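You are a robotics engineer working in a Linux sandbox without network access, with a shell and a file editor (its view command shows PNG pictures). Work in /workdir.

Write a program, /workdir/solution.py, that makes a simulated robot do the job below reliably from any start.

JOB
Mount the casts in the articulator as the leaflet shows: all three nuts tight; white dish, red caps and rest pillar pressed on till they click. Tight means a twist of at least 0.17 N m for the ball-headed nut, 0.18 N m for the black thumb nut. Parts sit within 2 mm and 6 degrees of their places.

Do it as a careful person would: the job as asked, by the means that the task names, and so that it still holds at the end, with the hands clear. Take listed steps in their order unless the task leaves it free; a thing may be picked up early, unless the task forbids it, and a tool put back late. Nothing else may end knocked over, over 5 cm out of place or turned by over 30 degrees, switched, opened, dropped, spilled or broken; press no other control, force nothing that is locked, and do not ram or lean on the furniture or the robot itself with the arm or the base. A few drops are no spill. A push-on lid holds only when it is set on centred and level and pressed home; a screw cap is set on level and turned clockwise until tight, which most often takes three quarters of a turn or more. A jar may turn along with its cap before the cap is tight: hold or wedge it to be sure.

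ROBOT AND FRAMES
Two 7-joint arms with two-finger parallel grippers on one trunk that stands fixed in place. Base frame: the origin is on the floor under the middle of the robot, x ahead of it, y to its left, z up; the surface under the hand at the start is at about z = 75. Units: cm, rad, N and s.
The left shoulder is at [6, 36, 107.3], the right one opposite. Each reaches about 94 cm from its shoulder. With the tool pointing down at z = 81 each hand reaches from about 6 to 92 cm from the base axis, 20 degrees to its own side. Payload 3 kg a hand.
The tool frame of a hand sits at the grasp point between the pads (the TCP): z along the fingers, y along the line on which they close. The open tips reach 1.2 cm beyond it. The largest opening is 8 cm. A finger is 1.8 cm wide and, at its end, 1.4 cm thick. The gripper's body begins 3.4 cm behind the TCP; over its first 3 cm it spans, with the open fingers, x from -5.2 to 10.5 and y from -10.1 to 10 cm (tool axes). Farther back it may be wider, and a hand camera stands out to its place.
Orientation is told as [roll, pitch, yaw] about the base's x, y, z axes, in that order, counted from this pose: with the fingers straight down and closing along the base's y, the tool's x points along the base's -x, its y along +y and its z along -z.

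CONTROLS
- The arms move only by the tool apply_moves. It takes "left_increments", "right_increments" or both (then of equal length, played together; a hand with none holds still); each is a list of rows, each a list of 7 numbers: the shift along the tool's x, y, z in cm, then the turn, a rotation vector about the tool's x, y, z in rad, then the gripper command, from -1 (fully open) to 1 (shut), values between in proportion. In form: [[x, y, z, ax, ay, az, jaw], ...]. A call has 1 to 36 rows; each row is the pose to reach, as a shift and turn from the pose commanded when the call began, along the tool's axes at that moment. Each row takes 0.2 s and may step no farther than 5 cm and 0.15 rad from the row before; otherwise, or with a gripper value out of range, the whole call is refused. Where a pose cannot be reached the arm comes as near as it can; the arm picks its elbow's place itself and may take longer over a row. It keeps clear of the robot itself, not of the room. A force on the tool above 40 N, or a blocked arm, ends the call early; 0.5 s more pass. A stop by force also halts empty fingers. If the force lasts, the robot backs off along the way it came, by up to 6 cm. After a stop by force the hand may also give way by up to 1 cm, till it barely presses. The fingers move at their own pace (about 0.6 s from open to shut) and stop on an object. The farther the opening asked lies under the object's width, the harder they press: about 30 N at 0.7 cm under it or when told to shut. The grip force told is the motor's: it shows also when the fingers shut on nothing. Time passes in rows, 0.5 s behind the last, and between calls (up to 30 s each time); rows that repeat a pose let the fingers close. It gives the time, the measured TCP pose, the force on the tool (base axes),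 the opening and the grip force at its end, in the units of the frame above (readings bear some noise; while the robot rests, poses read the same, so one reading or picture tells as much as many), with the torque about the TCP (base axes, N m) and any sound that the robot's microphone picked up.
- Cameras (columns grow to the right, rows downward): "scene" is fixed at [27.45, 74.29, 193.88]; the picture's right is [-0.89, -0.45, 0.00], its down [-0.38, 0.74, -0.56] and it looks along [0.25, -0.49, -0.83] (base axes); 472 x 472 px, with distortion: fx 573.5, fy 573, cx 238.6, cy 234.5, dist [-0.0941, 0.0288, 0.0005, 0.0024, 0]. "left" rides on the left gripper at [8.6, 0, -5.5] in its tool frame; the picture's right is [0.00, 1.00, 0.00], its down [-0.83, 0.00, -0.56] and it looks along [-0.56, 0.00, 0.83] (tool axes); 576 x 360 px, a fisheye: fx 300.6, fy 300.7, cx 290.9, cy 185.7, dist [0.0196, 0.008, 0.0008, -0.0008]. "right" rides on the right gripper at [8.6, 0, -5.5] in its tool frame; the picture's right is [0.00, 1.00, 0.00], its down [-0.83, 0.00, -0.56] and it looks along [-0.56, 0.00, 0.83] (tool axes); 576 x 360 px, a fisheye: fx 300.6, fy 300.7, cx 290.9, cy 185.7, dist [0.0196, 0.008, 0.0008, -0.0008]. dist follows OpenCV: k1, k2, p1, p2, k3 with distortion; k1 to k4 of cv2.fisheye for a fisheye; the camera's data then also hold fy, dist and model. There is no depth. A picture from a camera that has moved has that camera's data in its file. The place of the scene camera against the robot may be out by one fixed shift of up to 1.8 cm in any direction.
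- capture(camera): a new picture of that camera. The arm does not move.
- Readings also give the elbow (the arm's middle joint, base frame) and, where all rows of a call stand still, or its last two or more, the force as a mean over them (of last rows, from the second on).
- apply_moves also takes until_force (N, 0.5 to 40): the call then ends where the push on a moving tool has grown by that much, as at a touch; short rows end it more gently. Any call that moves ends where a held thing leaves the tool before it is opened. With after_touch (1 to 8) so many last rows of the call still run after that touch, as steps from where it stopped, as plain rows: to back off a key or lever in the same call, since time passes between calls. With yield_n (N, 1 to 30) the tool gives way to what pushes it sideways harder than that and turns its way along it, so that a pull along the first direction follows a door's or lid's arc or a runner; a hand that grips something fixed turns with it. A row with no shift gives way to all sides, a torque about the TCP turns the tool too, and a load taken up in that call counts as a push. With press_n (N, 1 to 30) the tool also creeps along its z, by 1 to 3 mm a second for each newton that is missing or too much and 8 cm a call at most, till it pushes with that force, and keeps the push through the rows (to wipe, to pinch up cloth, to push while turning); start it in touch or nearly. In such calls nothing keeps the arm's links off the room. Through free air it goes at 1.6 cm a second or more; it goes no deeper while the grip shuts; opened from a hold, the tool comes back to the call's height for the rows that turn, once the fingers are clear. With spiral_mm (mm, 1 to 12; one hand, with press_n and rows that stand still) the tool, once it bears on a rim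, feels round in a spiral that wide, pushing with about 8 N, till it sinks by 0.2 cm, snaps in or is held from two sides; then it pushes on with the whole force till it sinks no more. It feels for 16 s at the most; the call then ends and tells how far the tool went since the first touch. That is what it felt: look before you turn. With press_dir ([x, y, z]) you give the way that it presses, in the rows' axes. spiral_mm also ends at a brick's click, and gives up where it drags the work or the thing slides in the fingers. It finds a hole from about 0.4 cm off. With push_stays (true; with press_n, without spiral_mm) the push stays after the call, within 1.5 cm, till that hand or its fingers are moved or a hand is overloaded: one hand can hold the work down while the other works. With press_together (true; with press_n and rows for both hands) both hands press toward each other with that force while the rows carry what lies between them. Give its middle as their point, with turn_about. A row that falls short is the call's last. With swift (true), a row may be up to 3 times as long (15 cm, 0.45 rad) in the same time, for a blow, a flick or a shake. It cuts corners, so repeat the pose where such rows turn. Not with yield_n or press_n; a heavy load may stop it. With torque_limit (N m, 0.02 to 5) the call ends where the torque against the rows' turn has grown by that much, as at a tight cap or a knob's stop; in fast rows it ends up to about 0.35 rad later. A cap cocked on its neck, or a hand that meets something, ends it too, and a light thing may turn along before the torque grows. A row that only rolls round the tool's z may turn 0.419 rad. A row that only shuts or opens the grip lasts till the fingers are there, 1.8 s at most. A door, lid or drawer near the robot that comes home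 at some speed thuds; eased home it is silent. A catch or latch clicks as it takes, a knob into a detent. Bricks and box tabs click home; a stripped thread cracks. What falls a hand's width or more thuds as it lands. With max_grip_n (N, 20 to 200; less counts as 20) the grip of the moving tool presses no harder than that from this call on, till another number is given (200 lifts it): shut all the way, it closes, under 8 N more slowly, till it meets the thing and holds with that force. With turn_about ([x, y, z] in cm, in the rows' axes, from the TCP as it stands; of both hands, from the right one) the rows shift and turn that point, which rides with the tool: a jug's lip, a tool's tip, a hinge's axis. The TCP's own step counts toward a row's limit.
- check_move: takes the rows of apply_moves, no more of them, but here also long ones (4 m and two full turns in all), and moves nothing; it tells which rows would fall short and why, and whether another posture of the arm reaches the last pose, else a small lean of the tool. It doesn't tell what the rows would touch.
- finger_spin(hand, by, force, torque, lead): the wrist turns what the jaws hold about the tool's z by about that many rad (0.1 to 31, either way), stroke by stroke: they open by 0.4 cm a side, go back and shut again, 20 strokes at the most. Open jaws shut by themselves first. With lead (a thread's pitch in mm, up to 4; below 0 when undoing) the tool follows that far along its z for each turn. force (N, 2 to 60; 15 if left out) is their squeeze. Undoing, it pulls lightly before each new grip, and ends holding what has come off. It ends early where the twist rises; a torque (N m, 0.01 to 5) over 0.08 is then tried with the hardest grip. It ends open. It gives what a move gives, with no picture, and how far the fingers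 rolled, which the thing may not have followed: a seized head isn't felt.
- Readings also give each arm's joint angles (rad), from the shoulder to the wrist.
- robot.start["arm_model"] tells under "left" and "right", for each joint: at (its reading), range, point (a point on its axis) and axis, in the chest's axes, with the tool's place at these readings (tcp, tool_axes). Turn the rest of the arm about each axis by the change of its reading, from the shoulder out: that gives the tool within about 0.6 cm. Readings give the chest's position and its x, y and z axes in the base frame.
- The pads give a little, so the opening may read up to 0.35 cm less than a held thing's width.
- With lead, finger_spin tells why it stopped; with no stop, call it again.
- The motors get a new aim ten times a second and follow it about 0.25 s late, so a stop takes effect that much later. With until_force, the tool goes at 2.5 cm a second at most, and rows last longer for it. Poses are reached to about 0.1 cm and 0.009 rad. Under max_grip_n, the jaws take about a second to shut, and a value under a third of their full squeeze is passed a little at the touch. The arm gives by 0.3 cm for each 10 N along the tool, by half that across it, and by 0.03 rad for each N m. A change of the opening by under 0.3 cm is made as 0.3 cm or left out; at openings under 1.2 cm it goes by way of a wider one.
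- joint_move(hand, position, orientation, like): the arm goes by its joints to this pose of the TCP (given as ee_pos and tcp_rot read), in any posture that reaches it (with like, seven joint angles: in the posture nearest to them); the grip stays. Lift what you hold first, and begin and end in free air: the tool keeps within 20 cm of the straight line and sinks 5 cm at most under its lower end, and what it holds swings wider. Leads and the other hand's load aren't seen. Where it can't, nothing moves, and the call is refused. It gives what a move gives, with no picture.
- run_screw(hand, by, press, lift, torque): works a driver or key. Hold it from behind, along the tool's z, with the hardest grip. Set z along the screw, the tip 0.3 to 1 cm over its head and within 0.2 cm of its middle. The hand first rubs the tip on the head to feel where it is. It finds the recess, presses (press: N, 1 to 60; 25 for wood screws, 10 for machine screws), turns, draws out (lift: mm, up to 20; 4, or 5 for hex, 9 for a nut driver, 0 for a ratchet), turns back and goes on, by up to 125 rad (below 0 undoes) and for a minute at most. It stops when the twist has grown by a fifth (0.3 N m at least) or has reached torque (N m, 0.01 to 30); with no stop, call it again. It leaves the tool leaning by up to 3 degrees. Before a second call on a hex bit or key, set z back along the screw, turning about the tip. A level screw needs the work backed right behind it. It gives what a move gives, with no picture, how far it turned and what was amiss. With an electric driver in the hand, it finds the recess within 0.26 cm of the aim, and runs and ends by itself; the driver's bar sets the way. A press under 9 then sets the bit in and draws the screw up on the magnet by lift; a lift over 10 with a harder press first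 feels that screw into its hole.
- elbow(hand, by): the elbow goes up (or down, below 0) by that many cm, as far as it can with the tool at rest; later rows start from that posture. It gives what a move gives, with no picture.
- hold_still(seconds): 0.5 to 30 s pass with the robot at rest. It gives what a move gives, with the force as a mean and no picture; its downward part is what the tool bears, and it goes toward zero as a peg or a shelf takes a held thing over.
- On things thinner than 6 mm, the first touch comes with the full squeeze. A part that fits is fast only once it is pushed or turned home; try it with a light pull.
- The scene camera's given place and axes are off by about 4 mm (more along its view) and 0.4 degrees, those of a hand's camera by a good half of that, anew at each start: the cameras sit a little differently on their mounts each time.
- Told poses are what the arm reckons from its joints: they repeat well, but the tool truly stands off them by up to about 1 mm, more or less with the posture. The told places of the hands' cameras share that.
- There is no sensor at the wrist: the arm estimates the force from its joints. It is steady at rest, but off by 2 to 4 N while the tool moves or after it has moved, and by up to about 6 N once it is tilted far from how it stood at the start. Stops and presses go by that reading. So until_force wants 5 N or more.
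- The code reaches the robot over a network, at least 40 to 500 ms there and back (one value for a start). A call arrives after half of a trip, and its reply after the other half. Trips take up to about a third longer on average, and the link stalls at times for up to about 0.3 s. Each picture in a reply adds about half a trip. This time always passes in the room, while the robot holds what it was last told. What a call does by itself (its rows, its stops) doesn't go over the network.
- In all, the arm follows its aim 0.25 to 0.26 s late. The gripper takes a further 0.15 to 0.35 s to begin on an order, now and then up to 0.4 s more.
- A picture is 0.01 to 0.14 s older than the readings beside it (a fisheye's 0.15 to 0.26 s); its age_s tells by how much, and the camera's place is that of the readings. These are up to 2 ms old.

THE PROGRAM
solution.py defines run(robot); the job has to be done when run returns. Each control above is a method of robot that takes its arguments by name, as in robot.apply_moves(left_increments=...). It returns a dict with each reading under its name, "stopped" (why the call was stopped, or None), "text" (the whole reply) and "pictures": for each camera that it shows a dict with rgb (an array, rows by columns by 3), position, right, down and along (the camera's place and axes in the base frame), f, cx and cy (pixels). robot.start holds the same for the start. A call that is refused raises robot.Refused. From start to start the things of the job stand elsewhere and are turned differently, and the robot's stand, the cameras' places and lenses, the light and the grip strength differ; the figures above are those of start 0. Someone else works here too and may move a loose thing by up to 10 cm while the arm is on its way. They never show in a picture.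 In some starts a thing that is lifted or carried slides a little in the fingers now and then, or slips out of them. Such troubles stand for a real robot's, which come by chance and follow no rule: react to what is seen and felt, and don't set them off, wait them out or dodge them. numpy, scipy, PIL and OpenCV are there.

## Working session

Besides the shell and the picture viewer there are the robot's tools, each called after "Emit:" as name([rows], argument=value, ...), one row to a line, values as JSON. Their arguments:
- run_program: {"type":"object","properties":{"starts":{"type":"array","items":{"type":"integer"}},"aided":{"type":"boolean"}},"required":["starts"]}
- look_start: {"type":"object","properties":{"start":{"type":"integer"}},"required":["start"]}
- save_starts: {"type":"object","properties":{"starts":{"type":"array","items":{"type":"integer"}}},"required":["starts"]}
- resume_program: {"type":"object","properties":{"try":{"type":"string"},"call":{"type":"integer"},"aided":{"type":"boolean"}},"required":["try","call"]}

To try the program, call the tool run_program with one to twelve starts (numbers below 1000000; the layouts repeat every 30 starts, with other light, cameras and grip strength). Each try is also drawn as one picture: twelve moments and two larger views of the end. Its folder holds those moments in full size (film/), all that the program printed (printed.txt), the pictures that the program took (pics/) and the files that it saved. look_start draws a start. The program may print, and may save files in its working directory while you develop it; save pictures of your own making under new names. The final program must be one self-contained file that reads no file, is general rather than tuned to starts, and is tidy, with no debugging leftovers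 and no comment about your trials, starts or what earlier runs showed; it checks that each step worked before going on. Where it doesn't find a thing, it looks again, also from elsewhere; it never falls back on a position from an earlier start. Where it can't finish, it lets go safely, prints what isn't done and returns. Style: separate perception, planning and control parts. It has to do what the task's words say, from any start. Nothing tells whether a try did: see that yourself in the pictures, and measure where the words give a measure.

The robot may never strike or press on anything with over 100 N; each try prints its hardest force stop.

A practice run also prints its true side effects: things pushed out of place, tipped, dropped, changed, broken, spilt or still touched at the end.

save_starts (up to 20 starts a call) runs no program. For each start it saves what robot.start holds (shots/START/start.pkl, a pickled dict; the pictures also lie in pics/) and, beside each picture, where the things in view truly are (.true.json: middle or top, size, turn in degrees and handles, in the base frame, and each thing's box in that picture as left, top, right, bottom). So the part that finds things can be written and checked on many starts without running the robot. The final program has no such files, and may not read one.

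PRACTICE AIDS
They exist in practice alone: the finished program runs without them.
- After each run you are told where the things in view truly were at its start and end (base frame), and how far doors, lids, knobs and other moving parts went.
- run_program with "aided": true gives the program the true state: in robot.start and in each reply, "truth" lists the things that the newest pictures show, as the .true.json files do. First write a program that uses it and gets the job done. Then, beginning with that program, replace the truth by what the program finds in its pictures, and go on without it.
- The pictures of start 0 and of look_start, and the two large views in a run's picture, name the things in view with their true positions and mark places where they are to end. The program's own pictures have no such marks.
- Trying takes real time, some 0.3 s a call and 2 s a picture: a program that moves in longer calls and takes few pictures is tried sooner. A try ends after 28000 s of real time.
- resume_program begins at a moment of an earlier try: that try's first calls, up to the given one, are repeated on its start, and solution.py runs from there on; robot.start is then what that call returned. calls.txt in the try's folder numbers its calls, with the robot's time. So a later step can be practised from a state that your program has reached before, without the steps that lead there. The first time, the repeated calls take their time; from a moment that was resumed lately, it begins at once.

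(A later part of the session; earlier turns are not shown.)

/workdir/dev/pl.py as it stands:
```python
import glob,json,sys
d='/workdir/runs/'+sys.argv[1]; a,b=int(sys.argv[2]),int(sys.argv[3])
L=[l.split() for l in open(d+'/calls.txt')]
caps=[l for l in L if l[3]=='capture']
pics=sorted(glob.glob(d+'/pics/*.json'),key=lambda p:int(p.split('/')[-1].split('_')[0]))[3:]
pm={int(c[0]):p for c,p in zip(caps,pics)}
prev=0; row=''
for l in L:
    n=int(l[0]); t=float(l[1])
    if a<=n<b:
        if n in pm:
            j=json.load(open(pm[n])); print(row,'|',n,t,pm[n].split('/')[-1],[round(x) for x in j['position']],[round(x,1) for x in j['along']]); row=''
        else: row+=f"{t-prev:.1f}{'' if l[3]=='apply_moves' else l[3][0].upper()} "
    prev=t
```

```bash
cd /workdir; python3 - <<'E'
import cv2,numpy as np
d='runs/029_start203/pics/'
ims=[]
for n in ('059','062','078','081','094','096','099','112','114','116','131','137'):
    im=cv2.imread(d+n+'_right.png'); im=cv2.resize(im[60:340,138:438],None,fx=1.6,fy=1.6,interpolation=cv2.INTER_CUBIC); cv2.putText(im,n,(5,25),0,.8,(0,255,255),2); ims.append(im)
cv2.imwrite('view/a.png',np.vstack([np.hstack(ims[i:i+4]) for i in (0,4,8)]))
E
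python3 dev/pl.py 029_start203 760 900 | cut -c1-170; grep -n "class Kind" -A95 src/20_parts.py; grep -n "^DISH\|^def dish" -A8 src/20_parts.py
```

```text
1.9 2.1 1.5 1.7 2.0J 2.0J 5.7 2.5 1.9 2.4 5.6  | 771 1903.5 834_right.json [46, -26, 89] [0.4, 0.4, -0.8]
3.9  | 773 1908.1 836_right.json [55, -27, 89] [-0.3, 0.5, -0.8]
5.5  | 775 1914.2 838_right.json [51, -31, 82] [0.0, 0.9, -0.4]
2.0 1.4 2.3 2.1 1.5 4.8 2.5 2.1 1.9 6.0  | 786 1941.4 849_right.json [46, -26, 88] [0.4, 0.4, -0.8]
3.9  | 788 1945.9 851_right.json [44, -17, 88] [0.5, -0.3, -0.8]
4.5  | 790 1951.0 853_right.json [44, -25, 85] [0.5, 0.3, -0.8]
2.0 1.5 2.0 2.1 1.5 3.1  | 797 1963.8 860_right.json [35, -4, 91] [0.6, 0.0, -0.8]
2.5  | 799 1966.9 862_right.json [35, -4, 85] [0.6, 0.0, -0.8]
2.0 1.4 2.5 2.7 2.5 2.0 1.4  | 807 1982.0 870_right.json [35, -4, 88] [0.6, 0.0, -0.8]
6.8 4.6  | 810 1993.9 873_left.json [54, 34, 94] [0.1, -0.5, -0.8]
4.0  | 812 1998.9 876_left.json [48, 26, 94] [0.6, 0.0, -0.8]
4.8  | 814 2004.3 878_left.json [56, 35, 92] [0.0, -0.6, -0.8]
2.1 1.4 3.0 2.1 1.9 4.2  | 821 2019.6 885_left.json [47, 1, 94] [0.6, 0.0, -0.8]
2.1  | 823 2022.2 887_left.json [47, 1, 91] [0.5, 0.0, -0.8]
2.0 1.4 3.9 2.1 2.2  | 829 2034.4 893_left.json [47, 1, 95] [0.5, 0.1, -0.8]
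4.4  | 831 2039.4 895_left.json [48, 35, 94] [0.5, -0.2, -0.8]
4.0  | 833 2043.9 897_left.json [56, 41, 94] [0.0, -0.6, -0.8]
5.0  | 835 2049.5 899_left.json [48, 32, 92] [0.6, 0.0, -0.8]
2.0 1.4 2.9 2.1 1.9 5.5  | 842 2065.8 906_left.json [47, -8, 94] [0.6, 0.0, -0.8]
2.0  | 844 2068.4 908_left.json [48, -8, 91] [0.5, 0.1, -0.8]
1.9 1.5 3.7 2.0 2.1  | 850 2080.1 914_left.json [48, -8, 95] [0.5, 0.1, -0.8]
7.1  | 852 2087.8 916_left.json [67, 18, 92] [-0.6, -0.0, -0.8]
4.0  | 854 2092.4 918_left.json [59, 28, 92] [-0.1, -0.5, -0.8]
4.1  | 856 2097.2 920_left.json [57, 28, 83] [0.0, -0.8, -0.7]
2.0 1.4 1.7 2.1 1.8 3.7  | 863 2110.5 928_left.json [55, 7, 94] [0.1, -0.8, -0.6]
2.0  | 865 2113.1 930_left.json [55, 7, 90] [0.1, -0.8, -0.6]
1.8 1.5 4.0 1.9 2.0  | 871 2124.8 936_left.json [55, 7, 92] [0.1, -0.8, -0.7]
7.4 5.3  | 874 2138.2 939_right.json [35, -36, 90] [-0.2, -0.0, -1.0]
2.7  | 876 2141.6 941_right.json [25, -36, 91] [0.3, -0.0, -0.9]
3.2  | 878 2145.3 943_right.json [25, -36, 90] [0.2, -0.0, -1.0]
2.0 1.5 2.5 2.0 1.5 3.5 2.8 2.0 1.9 5.4  | 889 2170.9 954_right.json [45, -24, 89] [0.4, -0.4, -0.8]
4.0  | 891 2175.6 956_right.json [44, -34, 89] [0.5, 0.3, -0.8]
3.6  | 893 2179.8 958_right.json [43, -30, 87] [0.6, 0.0, -0.8]
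144:class Kind:
145-    name: str
146-    shape: Shape
147-    colours: tuple              # by which it is looked for
148-    grips: tuple
149-    symmetry: int = 1           # equal positions in a turn about z; 0 for a round part
150-    reversible: bool = False    # fits either way up
151-    slender: bool = False       # comes in a holder
152-    stands: bool = True         # whether it can be left upright on the desk
153-    squeeze: float = 200.0      # the hardest grip that it is given
154-    hollow: float = 0.0         # radius of a hollow in its underside, where only that tells which way up it lies
155-    ends: Shape = None          # the edges that tell its two ends apart, where these look much alike
156-    polished: bool = False      # its flanks mirror the desk while it stands, and show its colours when it lies
157-    makeshift: tuple = ()       # further grips, good only to fetch it from an awkward spot
158-
159-    def laid(self, tilt, bearing):
160-        """The part's pose on the level z = 0, tilted about the line on which pads of this bearing close."""
161-        axes = about_y(tilt) @ about_z(-np.pi / 2 - bearing)
162-        points = self.shape.corners @ axes.T
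163-        return pose_at(-np.append((axes @ self.shape.middle)[:2], points[:, 2].min()), axes)
164-
165-    @lru_cache(None)
166-    def settling(self, bearing):
167-        """For each of the TILTS, the number of the tilt at which the part comes to rest when let go; -1 if in doubt."""
168-        heights = [apply(self.laid(tilt, bearing), self.shape.centroid)[2] for tilt in TILTS]
169-        numbers = np.arange(len(TILTS))
170-        ends = (numbers + np.argmin([np.roll(heights, 1), heights, np.roll(heights, -1)], 0) - 1) % len(TILTS)
171-        for _ in range(7):
172-            ends = ends[ends]
173-        firm = (np.roll(ends, 4) == numbers) & (np.roll(ends, -4) == numbers)
174-        return np.where(firm[ends] | (ends == 0), ends, -1)
175-
176-    @cached_property
177-    def rests(self):
178-        """The poses in which the part lies stable, the upright one first."""
179-        bearing = (self.grips[0].bearings or (0.0,))[0]
180-        limit = 91 if self.reversible else 360 if self.symmetry == 1 else 181
181-        return [self.laid(TILTS[k], bearing) for k in np.unique(self.settling(bearing)) if k >= 0 and TILTS[k] < limit * DEG]
182-
183-
184-ACROSS, LENGTHWISE = (0.0, np.pi), (np.pi / 2, -np.pi / 2)
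185-PLATE_GRIPS = (Grip((0, 0, 0.55), 5.2), Grip((0, 0, 0.72), 5.2))
186-
187-LOWER = Kind('lower frame', lower_frame(), ('dark',), (Grip((0, 1.6, 1.0), 6.6, ACROSS),))
188-DISH = Kind('white dish', dish(), PALE, tuple(Grip((0, 0, z), 2.8) for z in (0.8, 1.05, 0.4)), 0)
189-POST = Kind('post', post(), PALE, tuple(Grip((0, 0, z), 1.6, ACROSS + LENGTHWISE) for z in (6.0, 4.3, 2.4)), 4,
190-            slender=True, stands=False, ends=post_ends(), polished=True)
191-BRACE = Kind('brace', brace(), ('dark',), tuple(Grip((0, 0, z), 2.0, LENGTHWISE) for z in (0.4, 0.58)), 2, reversible=True,
192-             makeshift=tuple(Grip((x, 0, 0.58), 2.0, LENGTHWISE) for x in (-2.0, 2.0, -4.0, 4.0)))
193-NUT = Kind('ball-headed nut', ball_nut(), ('brass',), (Grip((0, 0, 0.55), 2.46), Grip((0, 0, 0.8), 2.46)), 0)
194-BLUE_PLATE = Kind('blue plate', plate('blue'), ('blue',), PLATE_GRIPS, 4)
195-YELLOW_CAST = Kind('yellow cast', yellow_cast(), ('yellow',), (Grip((0, 0.7, 1.7), 5.8, ACROSS),))
196-WAX = Kind('wax bite', wax_bite(), ('red',), tuple(Grip((0, 1.4, z), 5.8, ACROSS) for z in (0.6, 0.78)),
197-           squeeze=20.0, makeshift=wall_grips())
198-BLUE_CAST = Kind('blue cast', blue_cast(), PALE, (Grip((0, 0.7, 2.1), 5.8, ACROSS), Grip((0, 0, 3.2), 5.0)))
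199-ORANGE_PLATE = Kind('orange plate', plate('orange').painted().round(0.29, 1.62, 2.85), ('orange',), PLATE_GRIPS, 4)
200-UPPER = Kind('upper frame', upper_frame(), PALE, tuple(Grip((0, 1.9, z), 3.0, ACROSS) for z in (0.55, 0.72)),
201-             makeshift=(*(Grip((0, y, 0.72), 3.0, ACROSS) for y in (-1.5, -4.5)),
202-                        *(Grip((x, 5.58, 0.72), 2.63, LENGTHWISE) for x in (-2.9, 2.9, -4.6, 4.6))))
203-PIN = Kind('pin', pin(), ('dark',), (Grip((0, 0, 11.8), 1.36), *(Grip((0, 0, z), 0.66) for z in (7.5, 4.0))), 0,
204-           slender=True, stands=False)
205-THUMB_NUT = Kind('thumb nut', thumb_nut(), ('dark',), (Grip((0, 0, 0.7), 2.95), Grip((0, 0, 0.95), 2.95)), 0, reversible=True)
206-CAP = Kind('red cap', cap(), ('red',), tuple(Grip((0, 0, z), 2.25) for z in (0.65, 0.9, 0.35)), 0, hollow=0.88)
207-PILLAR = Kind('rest pillar', pillar(), PALE + ('dark',), (Grip((0, 0, 2.9), 1.38), Grip((0, 0, 2.2), 1.38)), 0,
208-              makeshift=tuple(Grip((0, 0, 1.94), 3.88, (0.0,), rise) for rise in LENGTHWISE))
209-
210-
211-@dataclass(frozen=True)
212-class Step:
213-    """The mounting of one part."""
214-    kind: Kind
215-    place: tuple            # of its origin, in the lower frame's axes
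216-    entry: float            # how far over that place it meets its seat
217-    seat: Kind = LOWER      # the part that guides it
218-    clicks: bool = False
219-    twist: float = 0.0      # N m from which it is tight, if it is screwed down
220-
221-
222-SIDES = (-HINGE_X, HINGE_X)
223-LEAFLET = (
224-    Step(DISH, (0, NOSE_Y, 1.6), 0.7, clicks=True),
225-    *(Step(POST, (x, HINGE_Y, 1.7), 1.5) for x in SIDES),
226-    Step(BRACE, (0, HINGE_Y, 8.58), 1.75),
227-    *(Step(NUT, (x, HINGE_Y, 9.38), 0.87, POST, twist=0.17) for x in SIDES),
228-    Step(BLUE_PLATE, (0, 0, 1.6), 0.7),
229-    Step(YELLOW_CAST, (0, 0, 2.6), 0.62, BLUE_PLATE),
230-    Step(WAX, (0, -0.5, 5.87), 0.55, YELLOW_CAST),
231-    Step(BLUE_CAST, (0, 0, 6.53), 0.6, WAX),
232-    Step(ORANGE_PLATE, (0, 0, 10.25), 0.7, BLUE_CAST),
233-    Step(UPPER, (0, 0, 11.3), 2.0),
234-    Step(PIN, (0, NOSE_Y, 2.82), 10.6, UPPER),
235-    Step(THUMB_NUT, (0, 0, 12.32), 0.63, UPPER, twist=0.18),
236-    *(Step(CAP, (x, HINGE_Y, 12.33), 0.55, UPPER, clicks=True) for x in SIDES),
237-    Step(PILLAR, (0, HINGE_Y, 12.32), 0.75, UPPER, clicks=True),
238-)
239-
44:def dish():
45-    return Shape(0.12).painted(*PALE).round(1.4, 0, 1.4).ring(1.24, 1.4).ring(0.45, 0)
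46-
47-
48-def post():
49-    shape = Shape().prism(rectangle(0.5, 0.5), 0, 1.45).prism(rectangle(0.8, 0.8), 1.45, 6.9)
50-    return shape.painted(*PALE).body(rectangle(0.8, 0.8), 6.85, 6.9).round(0.38, 6.9, 8.6)
51-
52-
--
188:DISH = Kind('white dish', dish(), PALE, tuple(Grip((0, 0, z), 2.8) for z in (0.8, 1.05, 0.4)), 0)
189-POST = Kind('post', post(), PALE, tuple(Grip((0, 0, z), 1.6, ACROSS + LENGTHWISE) for z in (6.0, 4.3, 2.4)), 4,
190-            slender=True, stands=False, ends=post_ends(), polished=True)
191-BRACE = Kind('brace', brace(), ('dark',), tuple(Grip((0, 0, z), 2.0, LENGTHWISE) for z in (0.4, 0.58)), 2, reversible=True,
192-             makeshift=tuple(Grip((x, 0, 0.58), 2.0, LENGTHWISE) for x in (-2.0, 2.0, -4.0, 4.0)))
193-NUT = Kind('ball-headed nut', ball_nut(), ('brass',), (Grip((0, 0, 0.55), 2.46), Grip((0, 0, 0.8), 2.46)), 0)
194-BLUE_PLATE = Kind('blue plate', plate('blue'), ('blue',), PLATE_GRIPS, 4)
195-YELLOW_CAST = Kind('yellow cast', yellow_cast(), ('yellow',), (Grip((0, 0.7, 1.7), 5.8, ACROSS),))
196-WAX = Kind('wax bite', wax_bite(), ('red',), tuple(Grip((0, 1.4, z), 5.8, ACROSS) for z in (0.6, 0.78)),
```

View /workdir/view/a.png

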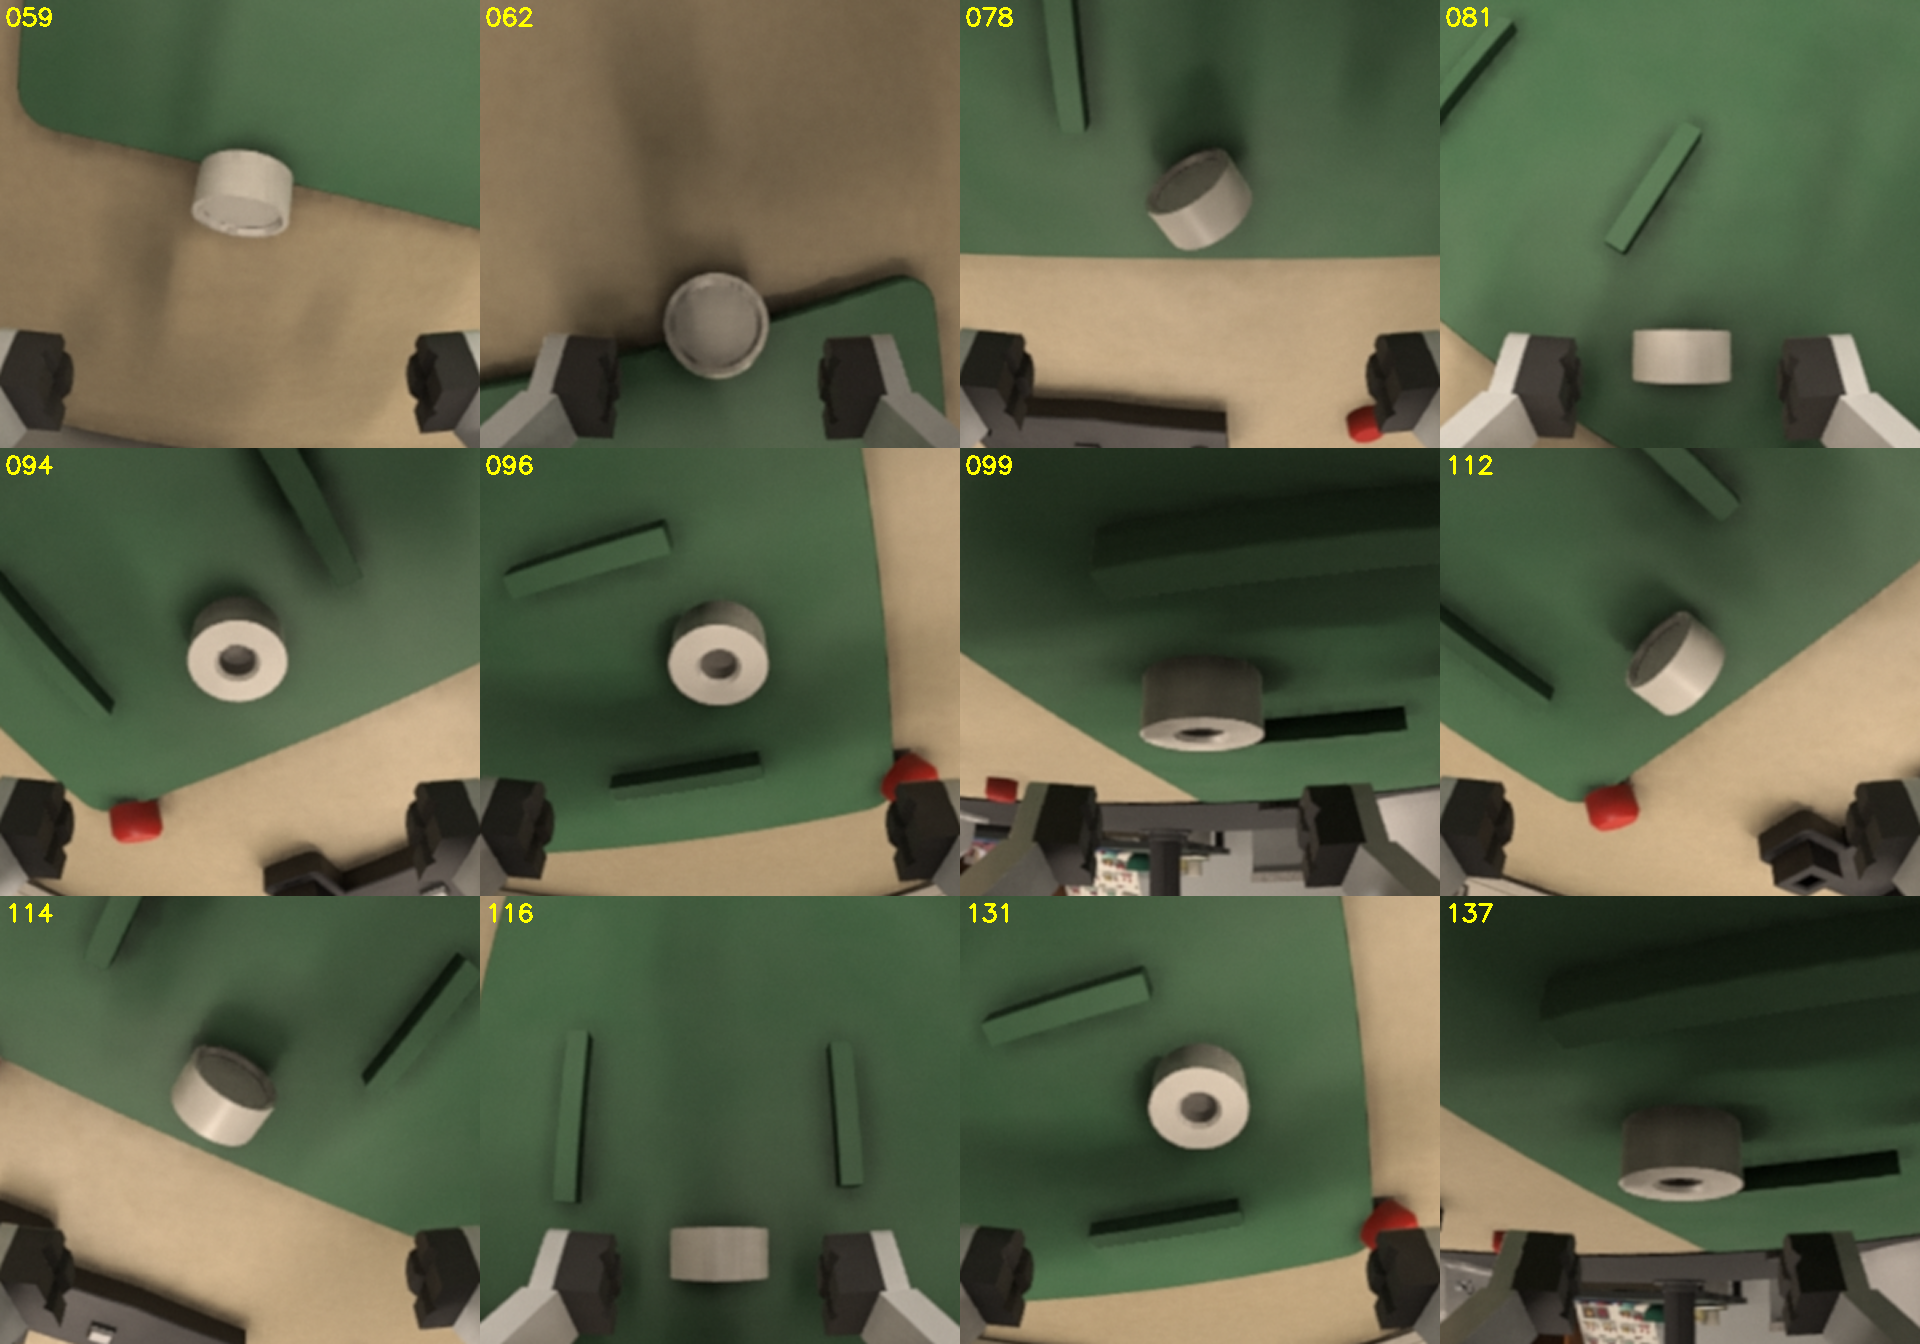

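```bash
cd /workdir; sed -n 1,330p src/40_finder.py; sed -n 1,95p src/30_camera.py
```

```text
# =============================================================================
# Perception: the parts
# =============================================================================

TRUSTED = 0.2       # the rating from which a part counts as seen
FITTING = 0.3       # the score from which a fit counts as right


def flipped(kind, pose):
    """The part upside down in the same place."""
    return turned_about(pose, turn(np.pi * pose[:3, 0]), apply(pose, kind.shape.middle))


def steadied(kind, pose):
    """The same pose of a round part, turned about its own axis so that its x is level."""
    if kind.reversible and pose[2, 2] < -0.1:
        pose = flipped(kind, pose)
    if kind.symmetry or np.hypot(pose[2, 0], pose[2, 1]) < 0.02:
        return pose
    return pose @ pose_at([0, 0, 0], about_z(np.arctan2(-pose[2, 0], pose[2, 1])))


def at_rest(kind, pose):
    """The pose after the least turn about the part's middle that makes it lie stable."""
    ups = []
    for rest in kind.rests:
        spins = (np.arange(kind.symmetry) * 2 * np.pi / kind.symmetry if kind.symmetry
                 else [np.arctan2(*pose[2, 1::-1]) - np.arctan2(*rest[2, 1::-1])])
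        ups += [pose[:3, :3] @ about_z(spin) @ rest[2, :3] for spin in spins]
    return turned_about(pose, turn_between(max(ups, key=lambda up: up[2]), UP), apply(pose, kind.shape.middle))


def squared(pose, z):
    """The pose made upright, at this height."""
    return pose_at([*pose[:2, 3], z], about_z(yaw_of(pose)))


@dataclass(eq=False)
class Part:
    kind: Kind
    pose: np.ndarray
    rating: float = 0.0     # how well the pictures bear it out, from 0 to 1

    @property
    def middle(self):
        return apply(self.pose, self.kind.shape.middle)

    @property
    def blocker(self):
        return self.kind.shape, self.pose

    @property
    def in_holder(self):
        return self.kind.slender and tilt_of(self.pose) < 0.5

    def update(self, found):
        """Takes over a new finding if that can be trusted, and tells whether it did."""
        if found is None or found.rating < TRUSTED:
            return False
        self.pose, self.rating = steadied(self.kind, found.pose), found.rating
        return True


def colour_agreement(kind, pose, pictures, masks):
    """How well the part's colours fill its outline in the pictures, and end with it."""
    shape = kind.shape
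    coats = [kind.colours] * len(shape.paints) if kind.polished and abs(pose[2, 2]) < 0.7 else shape.paints
    paints = sorted(set(coats))
    colours = {name for paint in paints for name in paint} - {'mirror'}
    filled, areas, spill = np.zeros(len(paints)), np.zeros(len(paints)), np.zeros(2)
    for picture, mask in zip(pictures, masks):
        eye = apply(inverse(pose), picture.eye)
        order = np.argsort([-abs(body[:, 2].mean() - eye[2]) for body in shape.bodies])
        polygons = [picture.outline(apply(pose, shape.bodies[k])) for k in order]
        if any(polygon is None for polygon in polygons):
            continue
        scale = picture.focal[0] / np.linalg.norm(eye - shape.middle)
        corners = np.vstack(polygons)[:, 0]
        low = np.maximum(corners.min(0) - int(scale), 0)
        window = np.s_[low[1]:max(0, corners[:, 1].max() + int(scale)), low[0]:max(0, corners[:, 0].max() + int(scale))]
        seen = mask[window]
        if min(seen.shape) < 2:
            continue
        labels = np.zeros(seen.shape, np.uint8)
        for k, polygon in zip(order, polygons):
            cv2.fillConvexPoly(labels, polygon - low, 1 + paints.index(coats[k]))
        for k, paint in enumerate(paints):
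            if paint:
                inside = seen * cv2.erode(np.uint8(labels == k + 1), None)
                filled[k] += (inside * picture.share(paint, window)).sum()
                areas[k] += inside.sum()
        away = cv2.distanceTransform(np.uint8(labels == 0), cv2.DIST_L2, 3)
        around = seen * (away > 1.5 + 0.05 * scale) * (away < 2.5 + 0.4 * scale)
        spill += (around * picture.share(colours, window)).sum(), around.sum()
    return np.average(filled / (areas + 8), weights=np.sqrt(areas) + 1e-6) * (1 - spill[0] / (spill[1] + 10)) ** 2


def shows_hollow(kind, pose, pictures):
    """Whether the pictures show the shaded inner wall of the part's hollow, within its bright red rim."""
    shades = []
    for picture in pictures if kind.hollow else ():
        eye = apply(inverse(pose), picture.eye)
        bearings = np.arctan2(-eye[1], -eye[0]) + np.linspace(-0.8, 0.8, 9)
        far_side = np.stack([np.cos(bearings), np.sin(bearings)], 1)
        arcs = [at_height((kind.hollow + 0.12 * (z == 0)) * far_side, z) for z in (0.0, 0.15, 0.25, 0.35)]
        pixels = picture.project(apply(pose, arcs))
        if 0.25 < -unit(eye)[2] < 0.96 and picture.sample(picture.clear, pixels).min() > 0.99:
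            rim, *wall = np.median(picture.sample(picture.smooth, pixels), 1) + 4
            if rim[0] > 1.6 * rim[1]:
                shades.append(min(shade[0] for shade in wall) / rim[0])
    return bool(shades) and np.mean(shades) < 0.62


def best_views(pictures, shape, pose, count):
    """The numbers of the pictures that show most of the shape, and largest."""
    points = apply(pose, shape.filling[:40])
    worth = [p.sample(p.clear, p.project(points)).mean() ** 2 / np.linalg.norm(points[0] - p.eye) for p in pictures]
    return [k for k in np.argsort(worth)[::-1][:count] if worth[k] > 0.4 * max(worth)]


def yaws_of(kind, rest):
    """The turns about the vertical that have to be told apart for a part that lies like this."""
    symmetry = kind.symmetry if abs(rest[2, 2]) > 0.99 else 1
    count = int(np.clip(8 * kind.shape.radius, 16, 36)) // symmetry if symmetry else 1
    return np.arange(count) * 2 * np.pi / (count * max(symmetry, 1))


class Finder:
    """Looks for loose parts in a set of pictures, leaving out what is known to be something else."""

    def __init__(self, pictures, desk, known=(), around=None):
        self.pictures, self.desk = pictures, desk
        whole = (desk.front - 4, desk.right - 4), (desk.front + 66, desk.left + 4)
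        self.bounds = whole if around is None else (around[:2] - 18, around[:2] + 18)
        self.known, self.views = [], {}
        self.masks = [picture.clear for picture in pictures]
        for part in known:
            self.take(part)

    def take(self, part):
        self.known.append(part)
        self.masks = [p.without(mask, part.kind.shape.bodies, part.pose) for p, mask in zip(self.pictures, self.masks)]

    def placed(self, rest, place, yaw):
        return pose_at([*place[:2], self.desk.level(place)], about_z(yaw)) @ rest

    def depth(self, kind, pose):
        """How deep the part would be sunk into the desk; below 0 if it would hover."""
        corners = apply(pose, kind.shape.corners)
        return np.max(np.where(self.desk.inside_mats(corners) > 0.8, MAT_Z, TABLE_Z) - corners[:, 2])

    def guesses(self, kind, rest, count):
        """The places and turns at which the part's outline, seen from above, best fits its colours."""
        shape = kind.shape
        bodies = [apply(rest, body) for body, paint in zip(shape.bodies, shape.paints)
                  if rest[2, 2] < 0.9 or (paint and set(paint) <= set(kind.colours))]
        low, top = np.vstack(bodies)[:, 2].min(), np.vstack(bodies)[:, 2].max()
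        z = round(2 * (TABLE_Z + 0.5 + top - min(0.4 * (top - low), 0.9))) / 2
        if z not in self.views:
            self.views[z] = PlanView(self.pictures, z, *self.bounds)
        view, yaws, scores = self.views[z], yaws_of(kind, rest), []
        share, seen = view.share(kind.colours, self.masks)
        for yaw in yaws:
            outlines = [(body @ about_z(yaw).T)[:, :2] for body in bodies]
            ring = view.stencil(outlines, 1.3) - view.stencil(outlines, 0.5)
            scores.append(view.mean_under(share, seen, view.stencil(outlines)) - view.mean_under(share, seen, ring, 0.2))
        places = view.place(*np.indices(share.shape))
        score, yaw = np.max(scores, 0) * (self.desk.room(places) > 0.8), yaws[np.argmax(scores, 0)]
        found = []
        for _ in range(count):
            cell = np.unravel_index(score.argmax(), score.shape)
            if score[cell] < 0.12:
                break
            found.append(self.placed(rest, places[cell], yaw[cell]))
            score[np.linalg.norm(places - places[cell], axis=-1) < 0.6 * min(shape.radius, 5)] = 0
        return found

    def _views_of(self, kind, pose):
        chosen = best_views(self.pictures, kind.shape, pose, 3)
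        return [self.pictures[k] for k in chosen], [self.masks[k] for k in chosen]

    def judge(self, kind, guess, lean=0.15):
        """The part that results when the guess is fitted to the pictures."""
        pictures, masks = self._views_of(kind, guess)
        part = Part(kind, guess)
        if not pictures:
            return part
        near = [other.blocker for other in self.known if np.linalg.norm(other.middle - part.middle) < 16]
        distance = np.linalg.norm(part.middle - pictures[0].eye)
        schedule = COARSE + FINE[1:] if distance < 25 else SURVEY
        lean = min(lean, 0.015) if part.in_holder else lean
        fit = fit_shape(kind.shape, guess, pictures, belief([1.0, 1.0, 0.3], [lean, lean, 0.3]), near, schedule, limit=200)
        middle = apply(fit.pose, kind.shape.middle)[None]
        if any(shape.solids.distance(apply(inverse(pose), middle))[0] < 0.2 for shape, pose in near):
            return part
        upside_down = fit.pose[2, 2] < -0.7 and not kind.reversible
        odds = 1.0 if not upside_down else 1.7 if shows_hollow(kind, fit.pose, pictures) else 0.85
        odds *= 1.25 if kind.polished and part.in_holder else 1.0
        odds /= 1 + (max(self.depth(kind, fit.pose) - 0.015 * distance, 0) / 0.5) ** 2
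        rating = odds * fit.score * colour_agreement(kind, fit.pose, pictures, masks) * min(1.0, 2 * fit.seen)
        return Part(kind, fit.pose, rating)

    def likeliest(self, kind, poses, count):
        return sorted(poses, key=lambda pose: -colour_agreement(kind, pose, *self._views_of(kind, pose)))[:count]

    def variants(self, part, rests):
        """Other poses that the part might have at about its place."""
        kind, poses = part.kind, []
        for rest in rests:
            poses += self.likeliest(kind, [self.placed(rest, part.middle, yaw) for yaw in yaws_of(kind, rest)], 2)
        if kind.symmetry == 1:
            poses += self.likeliest(kind, [part.pose @ pose_at([0, 0, 0], about_z(yaw)) for yaw in yaws_of(kind, rests[0])], 3)
        return poses + self.leanings(part, poses[0])

    def leanings(self, part, pose):
        """The pose tipped to four sides, if the part may lie on the edge of a mat."""
        radius = part.kind.shape.radius
        if part.kind.slender or abs(self.desk.inside_mats(part.middle)) > radius:
            return []
        return [turned_about(pose, turn([*axis, 0]), part.middle) for axis in circle(min(0.45, 0.7 / radius), sides=4)]

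    def flat_rivals(self, part):
        """For a part that seems to lie askew: what results if it is taken to lie flat, a little to each side."""
        flat = at_rest(part.kind, part.pose)
        if gap_between(flat, part.pose)[1] < 0.05:
            return []
        return [self.judge(part.kind, shifted(flat, [x, y, self.depth(part.kind, flat)]), 0.01) for x, y in circle(0.45, sides=4)]

    def levelled(self, part):
        """The part lying quite flat, if it does so within what the pictures can tell, and not sunk into the desk."""
        flat = at_rest(part.kind, part.pose)
        if gap_between(flat, part.pose)[1] < 0.1 / part.kind.shape.radius:
            part = self.judge(part.kind, flat, 0.003)
        return Part(part.kind, shifted(part.pose, max(self.depth(part.kind, part.pose), 0) * UP), part.rating)

    def right_way_round(self, part):
        """A lying part, turned end for end if its ends then fit better."""
        kind = part.kind
        if kind.ends is None or part.in_holder:
            return part
        pictures = self._views_of(kind, part.pose)[0]
        ways = part, self.judge(kind, flipped(kind, part.pose))
        best = max(ways, key=lambda way: fit_shape(kind.ends, way.pose, pictures, belief(0.03, 0.005)).score)
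        return Part(kind, best.pose, part.rating)

    def find(self, kind, expected=None, thorough=False):
        """The best candidate for a part of this kind, or None."""
        rests = kind.rests if thorough or kind.shape.radius < 2.5 else kind.rests[:1]
        poses = [pose for rest in rests for pose in self.likeliest(kind, self.guesses(kind, rest, 12), 3)]
        poses += [] if expected is None else [expected]
        if not poses:
            return None
        parts = sorted((self.judge(kind, pose) for pose in poses), key=lambda part: -part.rating)
        rivals = [part for part in parts if np.linalg.norm(part.middle - parts[0].middle) > 2
                  and part.rating > 0.5 * parts[0].rating]
        parts += [self.judge(kind, pose) for part in parts[:1] + rivals[:1] for pose in self.variants(part, rests)]
        best = max(parts, key=lambda part: part.rating)
        parts += [self.judge(kind, pose) for pose in [best.pose] + self.leanings(best, best.pose)]
        best = self.right_way_round(max(parts, key=lambda part: part.rating))
        return self.levelled(max([best] + self.flat_rivals(best), key=lambda part: part.rating))


@dataclass
class Scene:
    """What is known of the desk and of all the parts."""
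    desk: Desk
    frame: Part
    loose: list = field(default_factory=list)
    mounted: list = field(default_factory=list)     # parts, with their poses in the lower frame's axes
    holders: list = field(default_factory=list)     # poses of the holders of slender parts
    site: np.ndarray = None                         # where the lower frame is to stand

    def articulator(self):
        return [self.frame] + [Part(part.kind, self.frame.pose @ part.pose, 1.0) for part in self.mounted]

    def others(self, part=None):
        return [other for other in self.articulator() + self.loose if other is not part]

    def assembly(self):
        """The lower frame with all that is mounted on it, as one shape."""
        shape = Shape().add(LOWER.shape, np.eye(4))
        for part in self.mounted:
            shape.add(part.kind.shape, part.pose)
        return shape

    def mount(self, part, place):
        self.loose.remove(part)
        self.mounted.append(Part(part.kind, place))

    def unmount(self, kind):
        """Counts a mounted part as loose again, and as not seen."""
        part = self.mounted_part(kind)
        self.mounted.remove(part)
        self.loose.append(Part(kind, self.frame.pose @ part.pose))

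    def mounted_part(self, kind):
        return next(part for part in self.mounted if part.kind is kind)

    def seat_of(self, step):
        """The mounted part that guides this step's part; None for the lower frame."""
        seats = [part for part in self.mounted if part.kind is step.seat]
        return min(seats, key=lambda part: abs(part.pose[0, 3] - step.place[0]), default=None)

    def place_of(self, step):
        """Where this step's part belongs, in the lower frame's axes, as its seat truly stands."""
        seat = self.seat_of(step)
        if seat is None:
            return pose_at(step.place)
        meant = min((other.place for other in LEAFLET if other.kind is seat.kind), key=lambda p: abs(p[0] - step.place[0]))
        return pose_at([*apply(seat.pose, np.subtract(step.place, meant))[:2], step.place[2]])


def find_scene(pictures):
    """The desk and all the parts as the pictures show them, or None. A part that doesn't show has the rating 0."""
    desk = find_desk(pictures)
    if desk is None:
        return None
    finder, parts = Finder(pictures, desk), []
    for kind in sorted([LOWER] + [step.kind for step in LEAFLET], key=lambda kind: -ConvexHull(kind.shape.corners).volume):
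        parts.append(Part(kind, np.eye(4)))
        if parts[-1].update(finder.find(kind)):
            finder.take(parts[-1])
    return Scene(desk, parts[0], parts[1:], holders=[part.pose for part in parts if part.in_holder])


def fit_articulator(scene, pictures, guess):
    """The pose of the lower frame with all that is on it."""
    return fit_shape(scene.assembly(), guess, pictures, belief([0.5, 0.5, 0.08], [0.002, 0.002, 0.05]),


# =============================================================================
# Perception: pictures, and the fit of a shape's edges to them
# =============================================================================

# Mean and spread of each material's tone (log red/green, log blue/green, log brightness), counted from the table's.
# A second line gives its tone in the hand's shade.
TONES = (
    ('table', (0.0, 0.0, -0.05), (0.03, 0.04, 0.3)),
    ('mat', (-0.41, -0.09, -0.5), (0.06, 0.05, 0.3)),
    ('dark', (-0.065, 0.17, -0.9), (0.04, 0.045, 0.4)),
    ('dark', (-0.09, 0.04, -1.75), (0.06, 0.07, 0.35)),
    ('metal', (-0.075, 0.16, -0.15), (0.04, 0.04, 0.35)),
    ('white', (-0.06, 0.135, 0.27), (0.03, 0.04, 0.17)),
    ('teal', (-0.28, 0.16, -0.25), (0.07, 0.05, 0.3)),
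    ('blue', (-0.47, 0.63, -0.25), (0.13, 0.13, 0.35)),
    ('yellow', (0.015, -0.17, 0.05), (0.035, 0.05, 0.25)),
    ('yellow', (0.03, -0.27, -0.65), (0.035, 0.05, 0.3)),
    ('brass', (0.12, -0.55, -0.45), (0.07, 0.17, 0.45)),
    ('orange', (0.43, -0.35, -0.12), (0.1, 0.19, 0.3)),
    ('orange', (0.55, -0.62, -0.75), (0.08, 0.18, 0.35)),
    ('red', (0.85, 0.11, -0.45), (0.25, 0.08, 0.35)),
    ('red', (1.0, -0.04, -1.25), (0.22, 0.12, 0.45)),
)


def tone_of(rgb):
    red, green, blue = np.moveaxis(np.log(rgb + 4), -1, 0)
    return np.stack([red - green, blue - green, np.log(rgb.mean(-1) + 4)], -1)


@dataclass
class Camera:
    """What has been learnt about a hand's camera."""
    mount_error: np.ndarray = field(default_factory=lambda: np.eye(4))
    table_tone: np.ndarray = field(default_factory=lambda: np.array([0.08, -0.19, 5.1]))


class Picture:
    """A picture of a hand's fisheye camera, with the tool's pose and opening at that moment."""

    def __init__(self, data, tool, opening, camera):
        self.rgb = np.asarray(data['rgb'], np.float32)
        self.focal, self.centre = np.array([data['f'], data['fy']]), np.array([data['cx'], data['cy']])
        self.distortion = np.asarray(data['dist'], float)
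        axes = Rotation.from_matrix(np.stack([data['right'], data['down'], data['along']], 1)).as_matrix()
        self.told, self.tool, self.opening, self.camera = pose_at(data['position'], axes), tool, opening, camera

    @property
    def pose(self):
        return self.told @ self.camera.mount_error

    @property
    def eye(self):
        return self.pose[:3, 3]

    def _stretch(self, angle):
        k, a = self.distortion, angle * angle
        return 1 + a * (k[0] + a * (k[1] + a * (k[2] + a * k[3])))

    def project(self, points):
        local = apply(inverse(self.pose), points)
        radius = np.hypot(local[..., 0], local[..., 1]) + 1e-12
        angle = np.arctan2(radius, local[..., 2])
        return local[..., :2] * (angle * self._stretch(angle) / radius)[..., None] * self.focal + self.centre

    def outline(self, body):
        """The polygon, in pixels, that a convex body fills; None where it reaches behind the camera."""
        if apply(inverse(self.pose), body)[:, 2].min() <= 0:
            return None
        if len(body) <= 8:
            body = np.vstack([body + share * (np.roll(body, k, 0) - body) for share in (0, 0.25, 0.5) for k in (1, 4)])
        return cv2.convexHull(np.round(self.project(body)).astype(np.int32))

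    def without(self, mask, bodies, pose):
        """The mask with the bodies, at this pose, taken out."""
        mask = mask.copy()
        for polygon in (self.outline(apply(pose, body)) for body in bodies):
            if polygon is not None:
                cv2.polylines(cv2.fillConvexPoly(mask, polygon, 0), [polygon], True, 0, 2)
        return mask

    def masked(self, shape, pose):
        """The same picture with a shape taken out of what it shows."""
        picture = copy.copy(self)
        picture.clear = self.without(self.clear, shape.bodies, pose)
        return picture

    @cached_property
    def clear(self):
        """1 where the picture shows the room, 0 on the hand itself and on the border."""
        mask = np.zeros(self.rgb.shape[:2], np.float32)
        mask[3:-PALM_ROWS, 3:-3] = 1
        return self.without(mask, finger_bodies(self.opening), self.tool)
```

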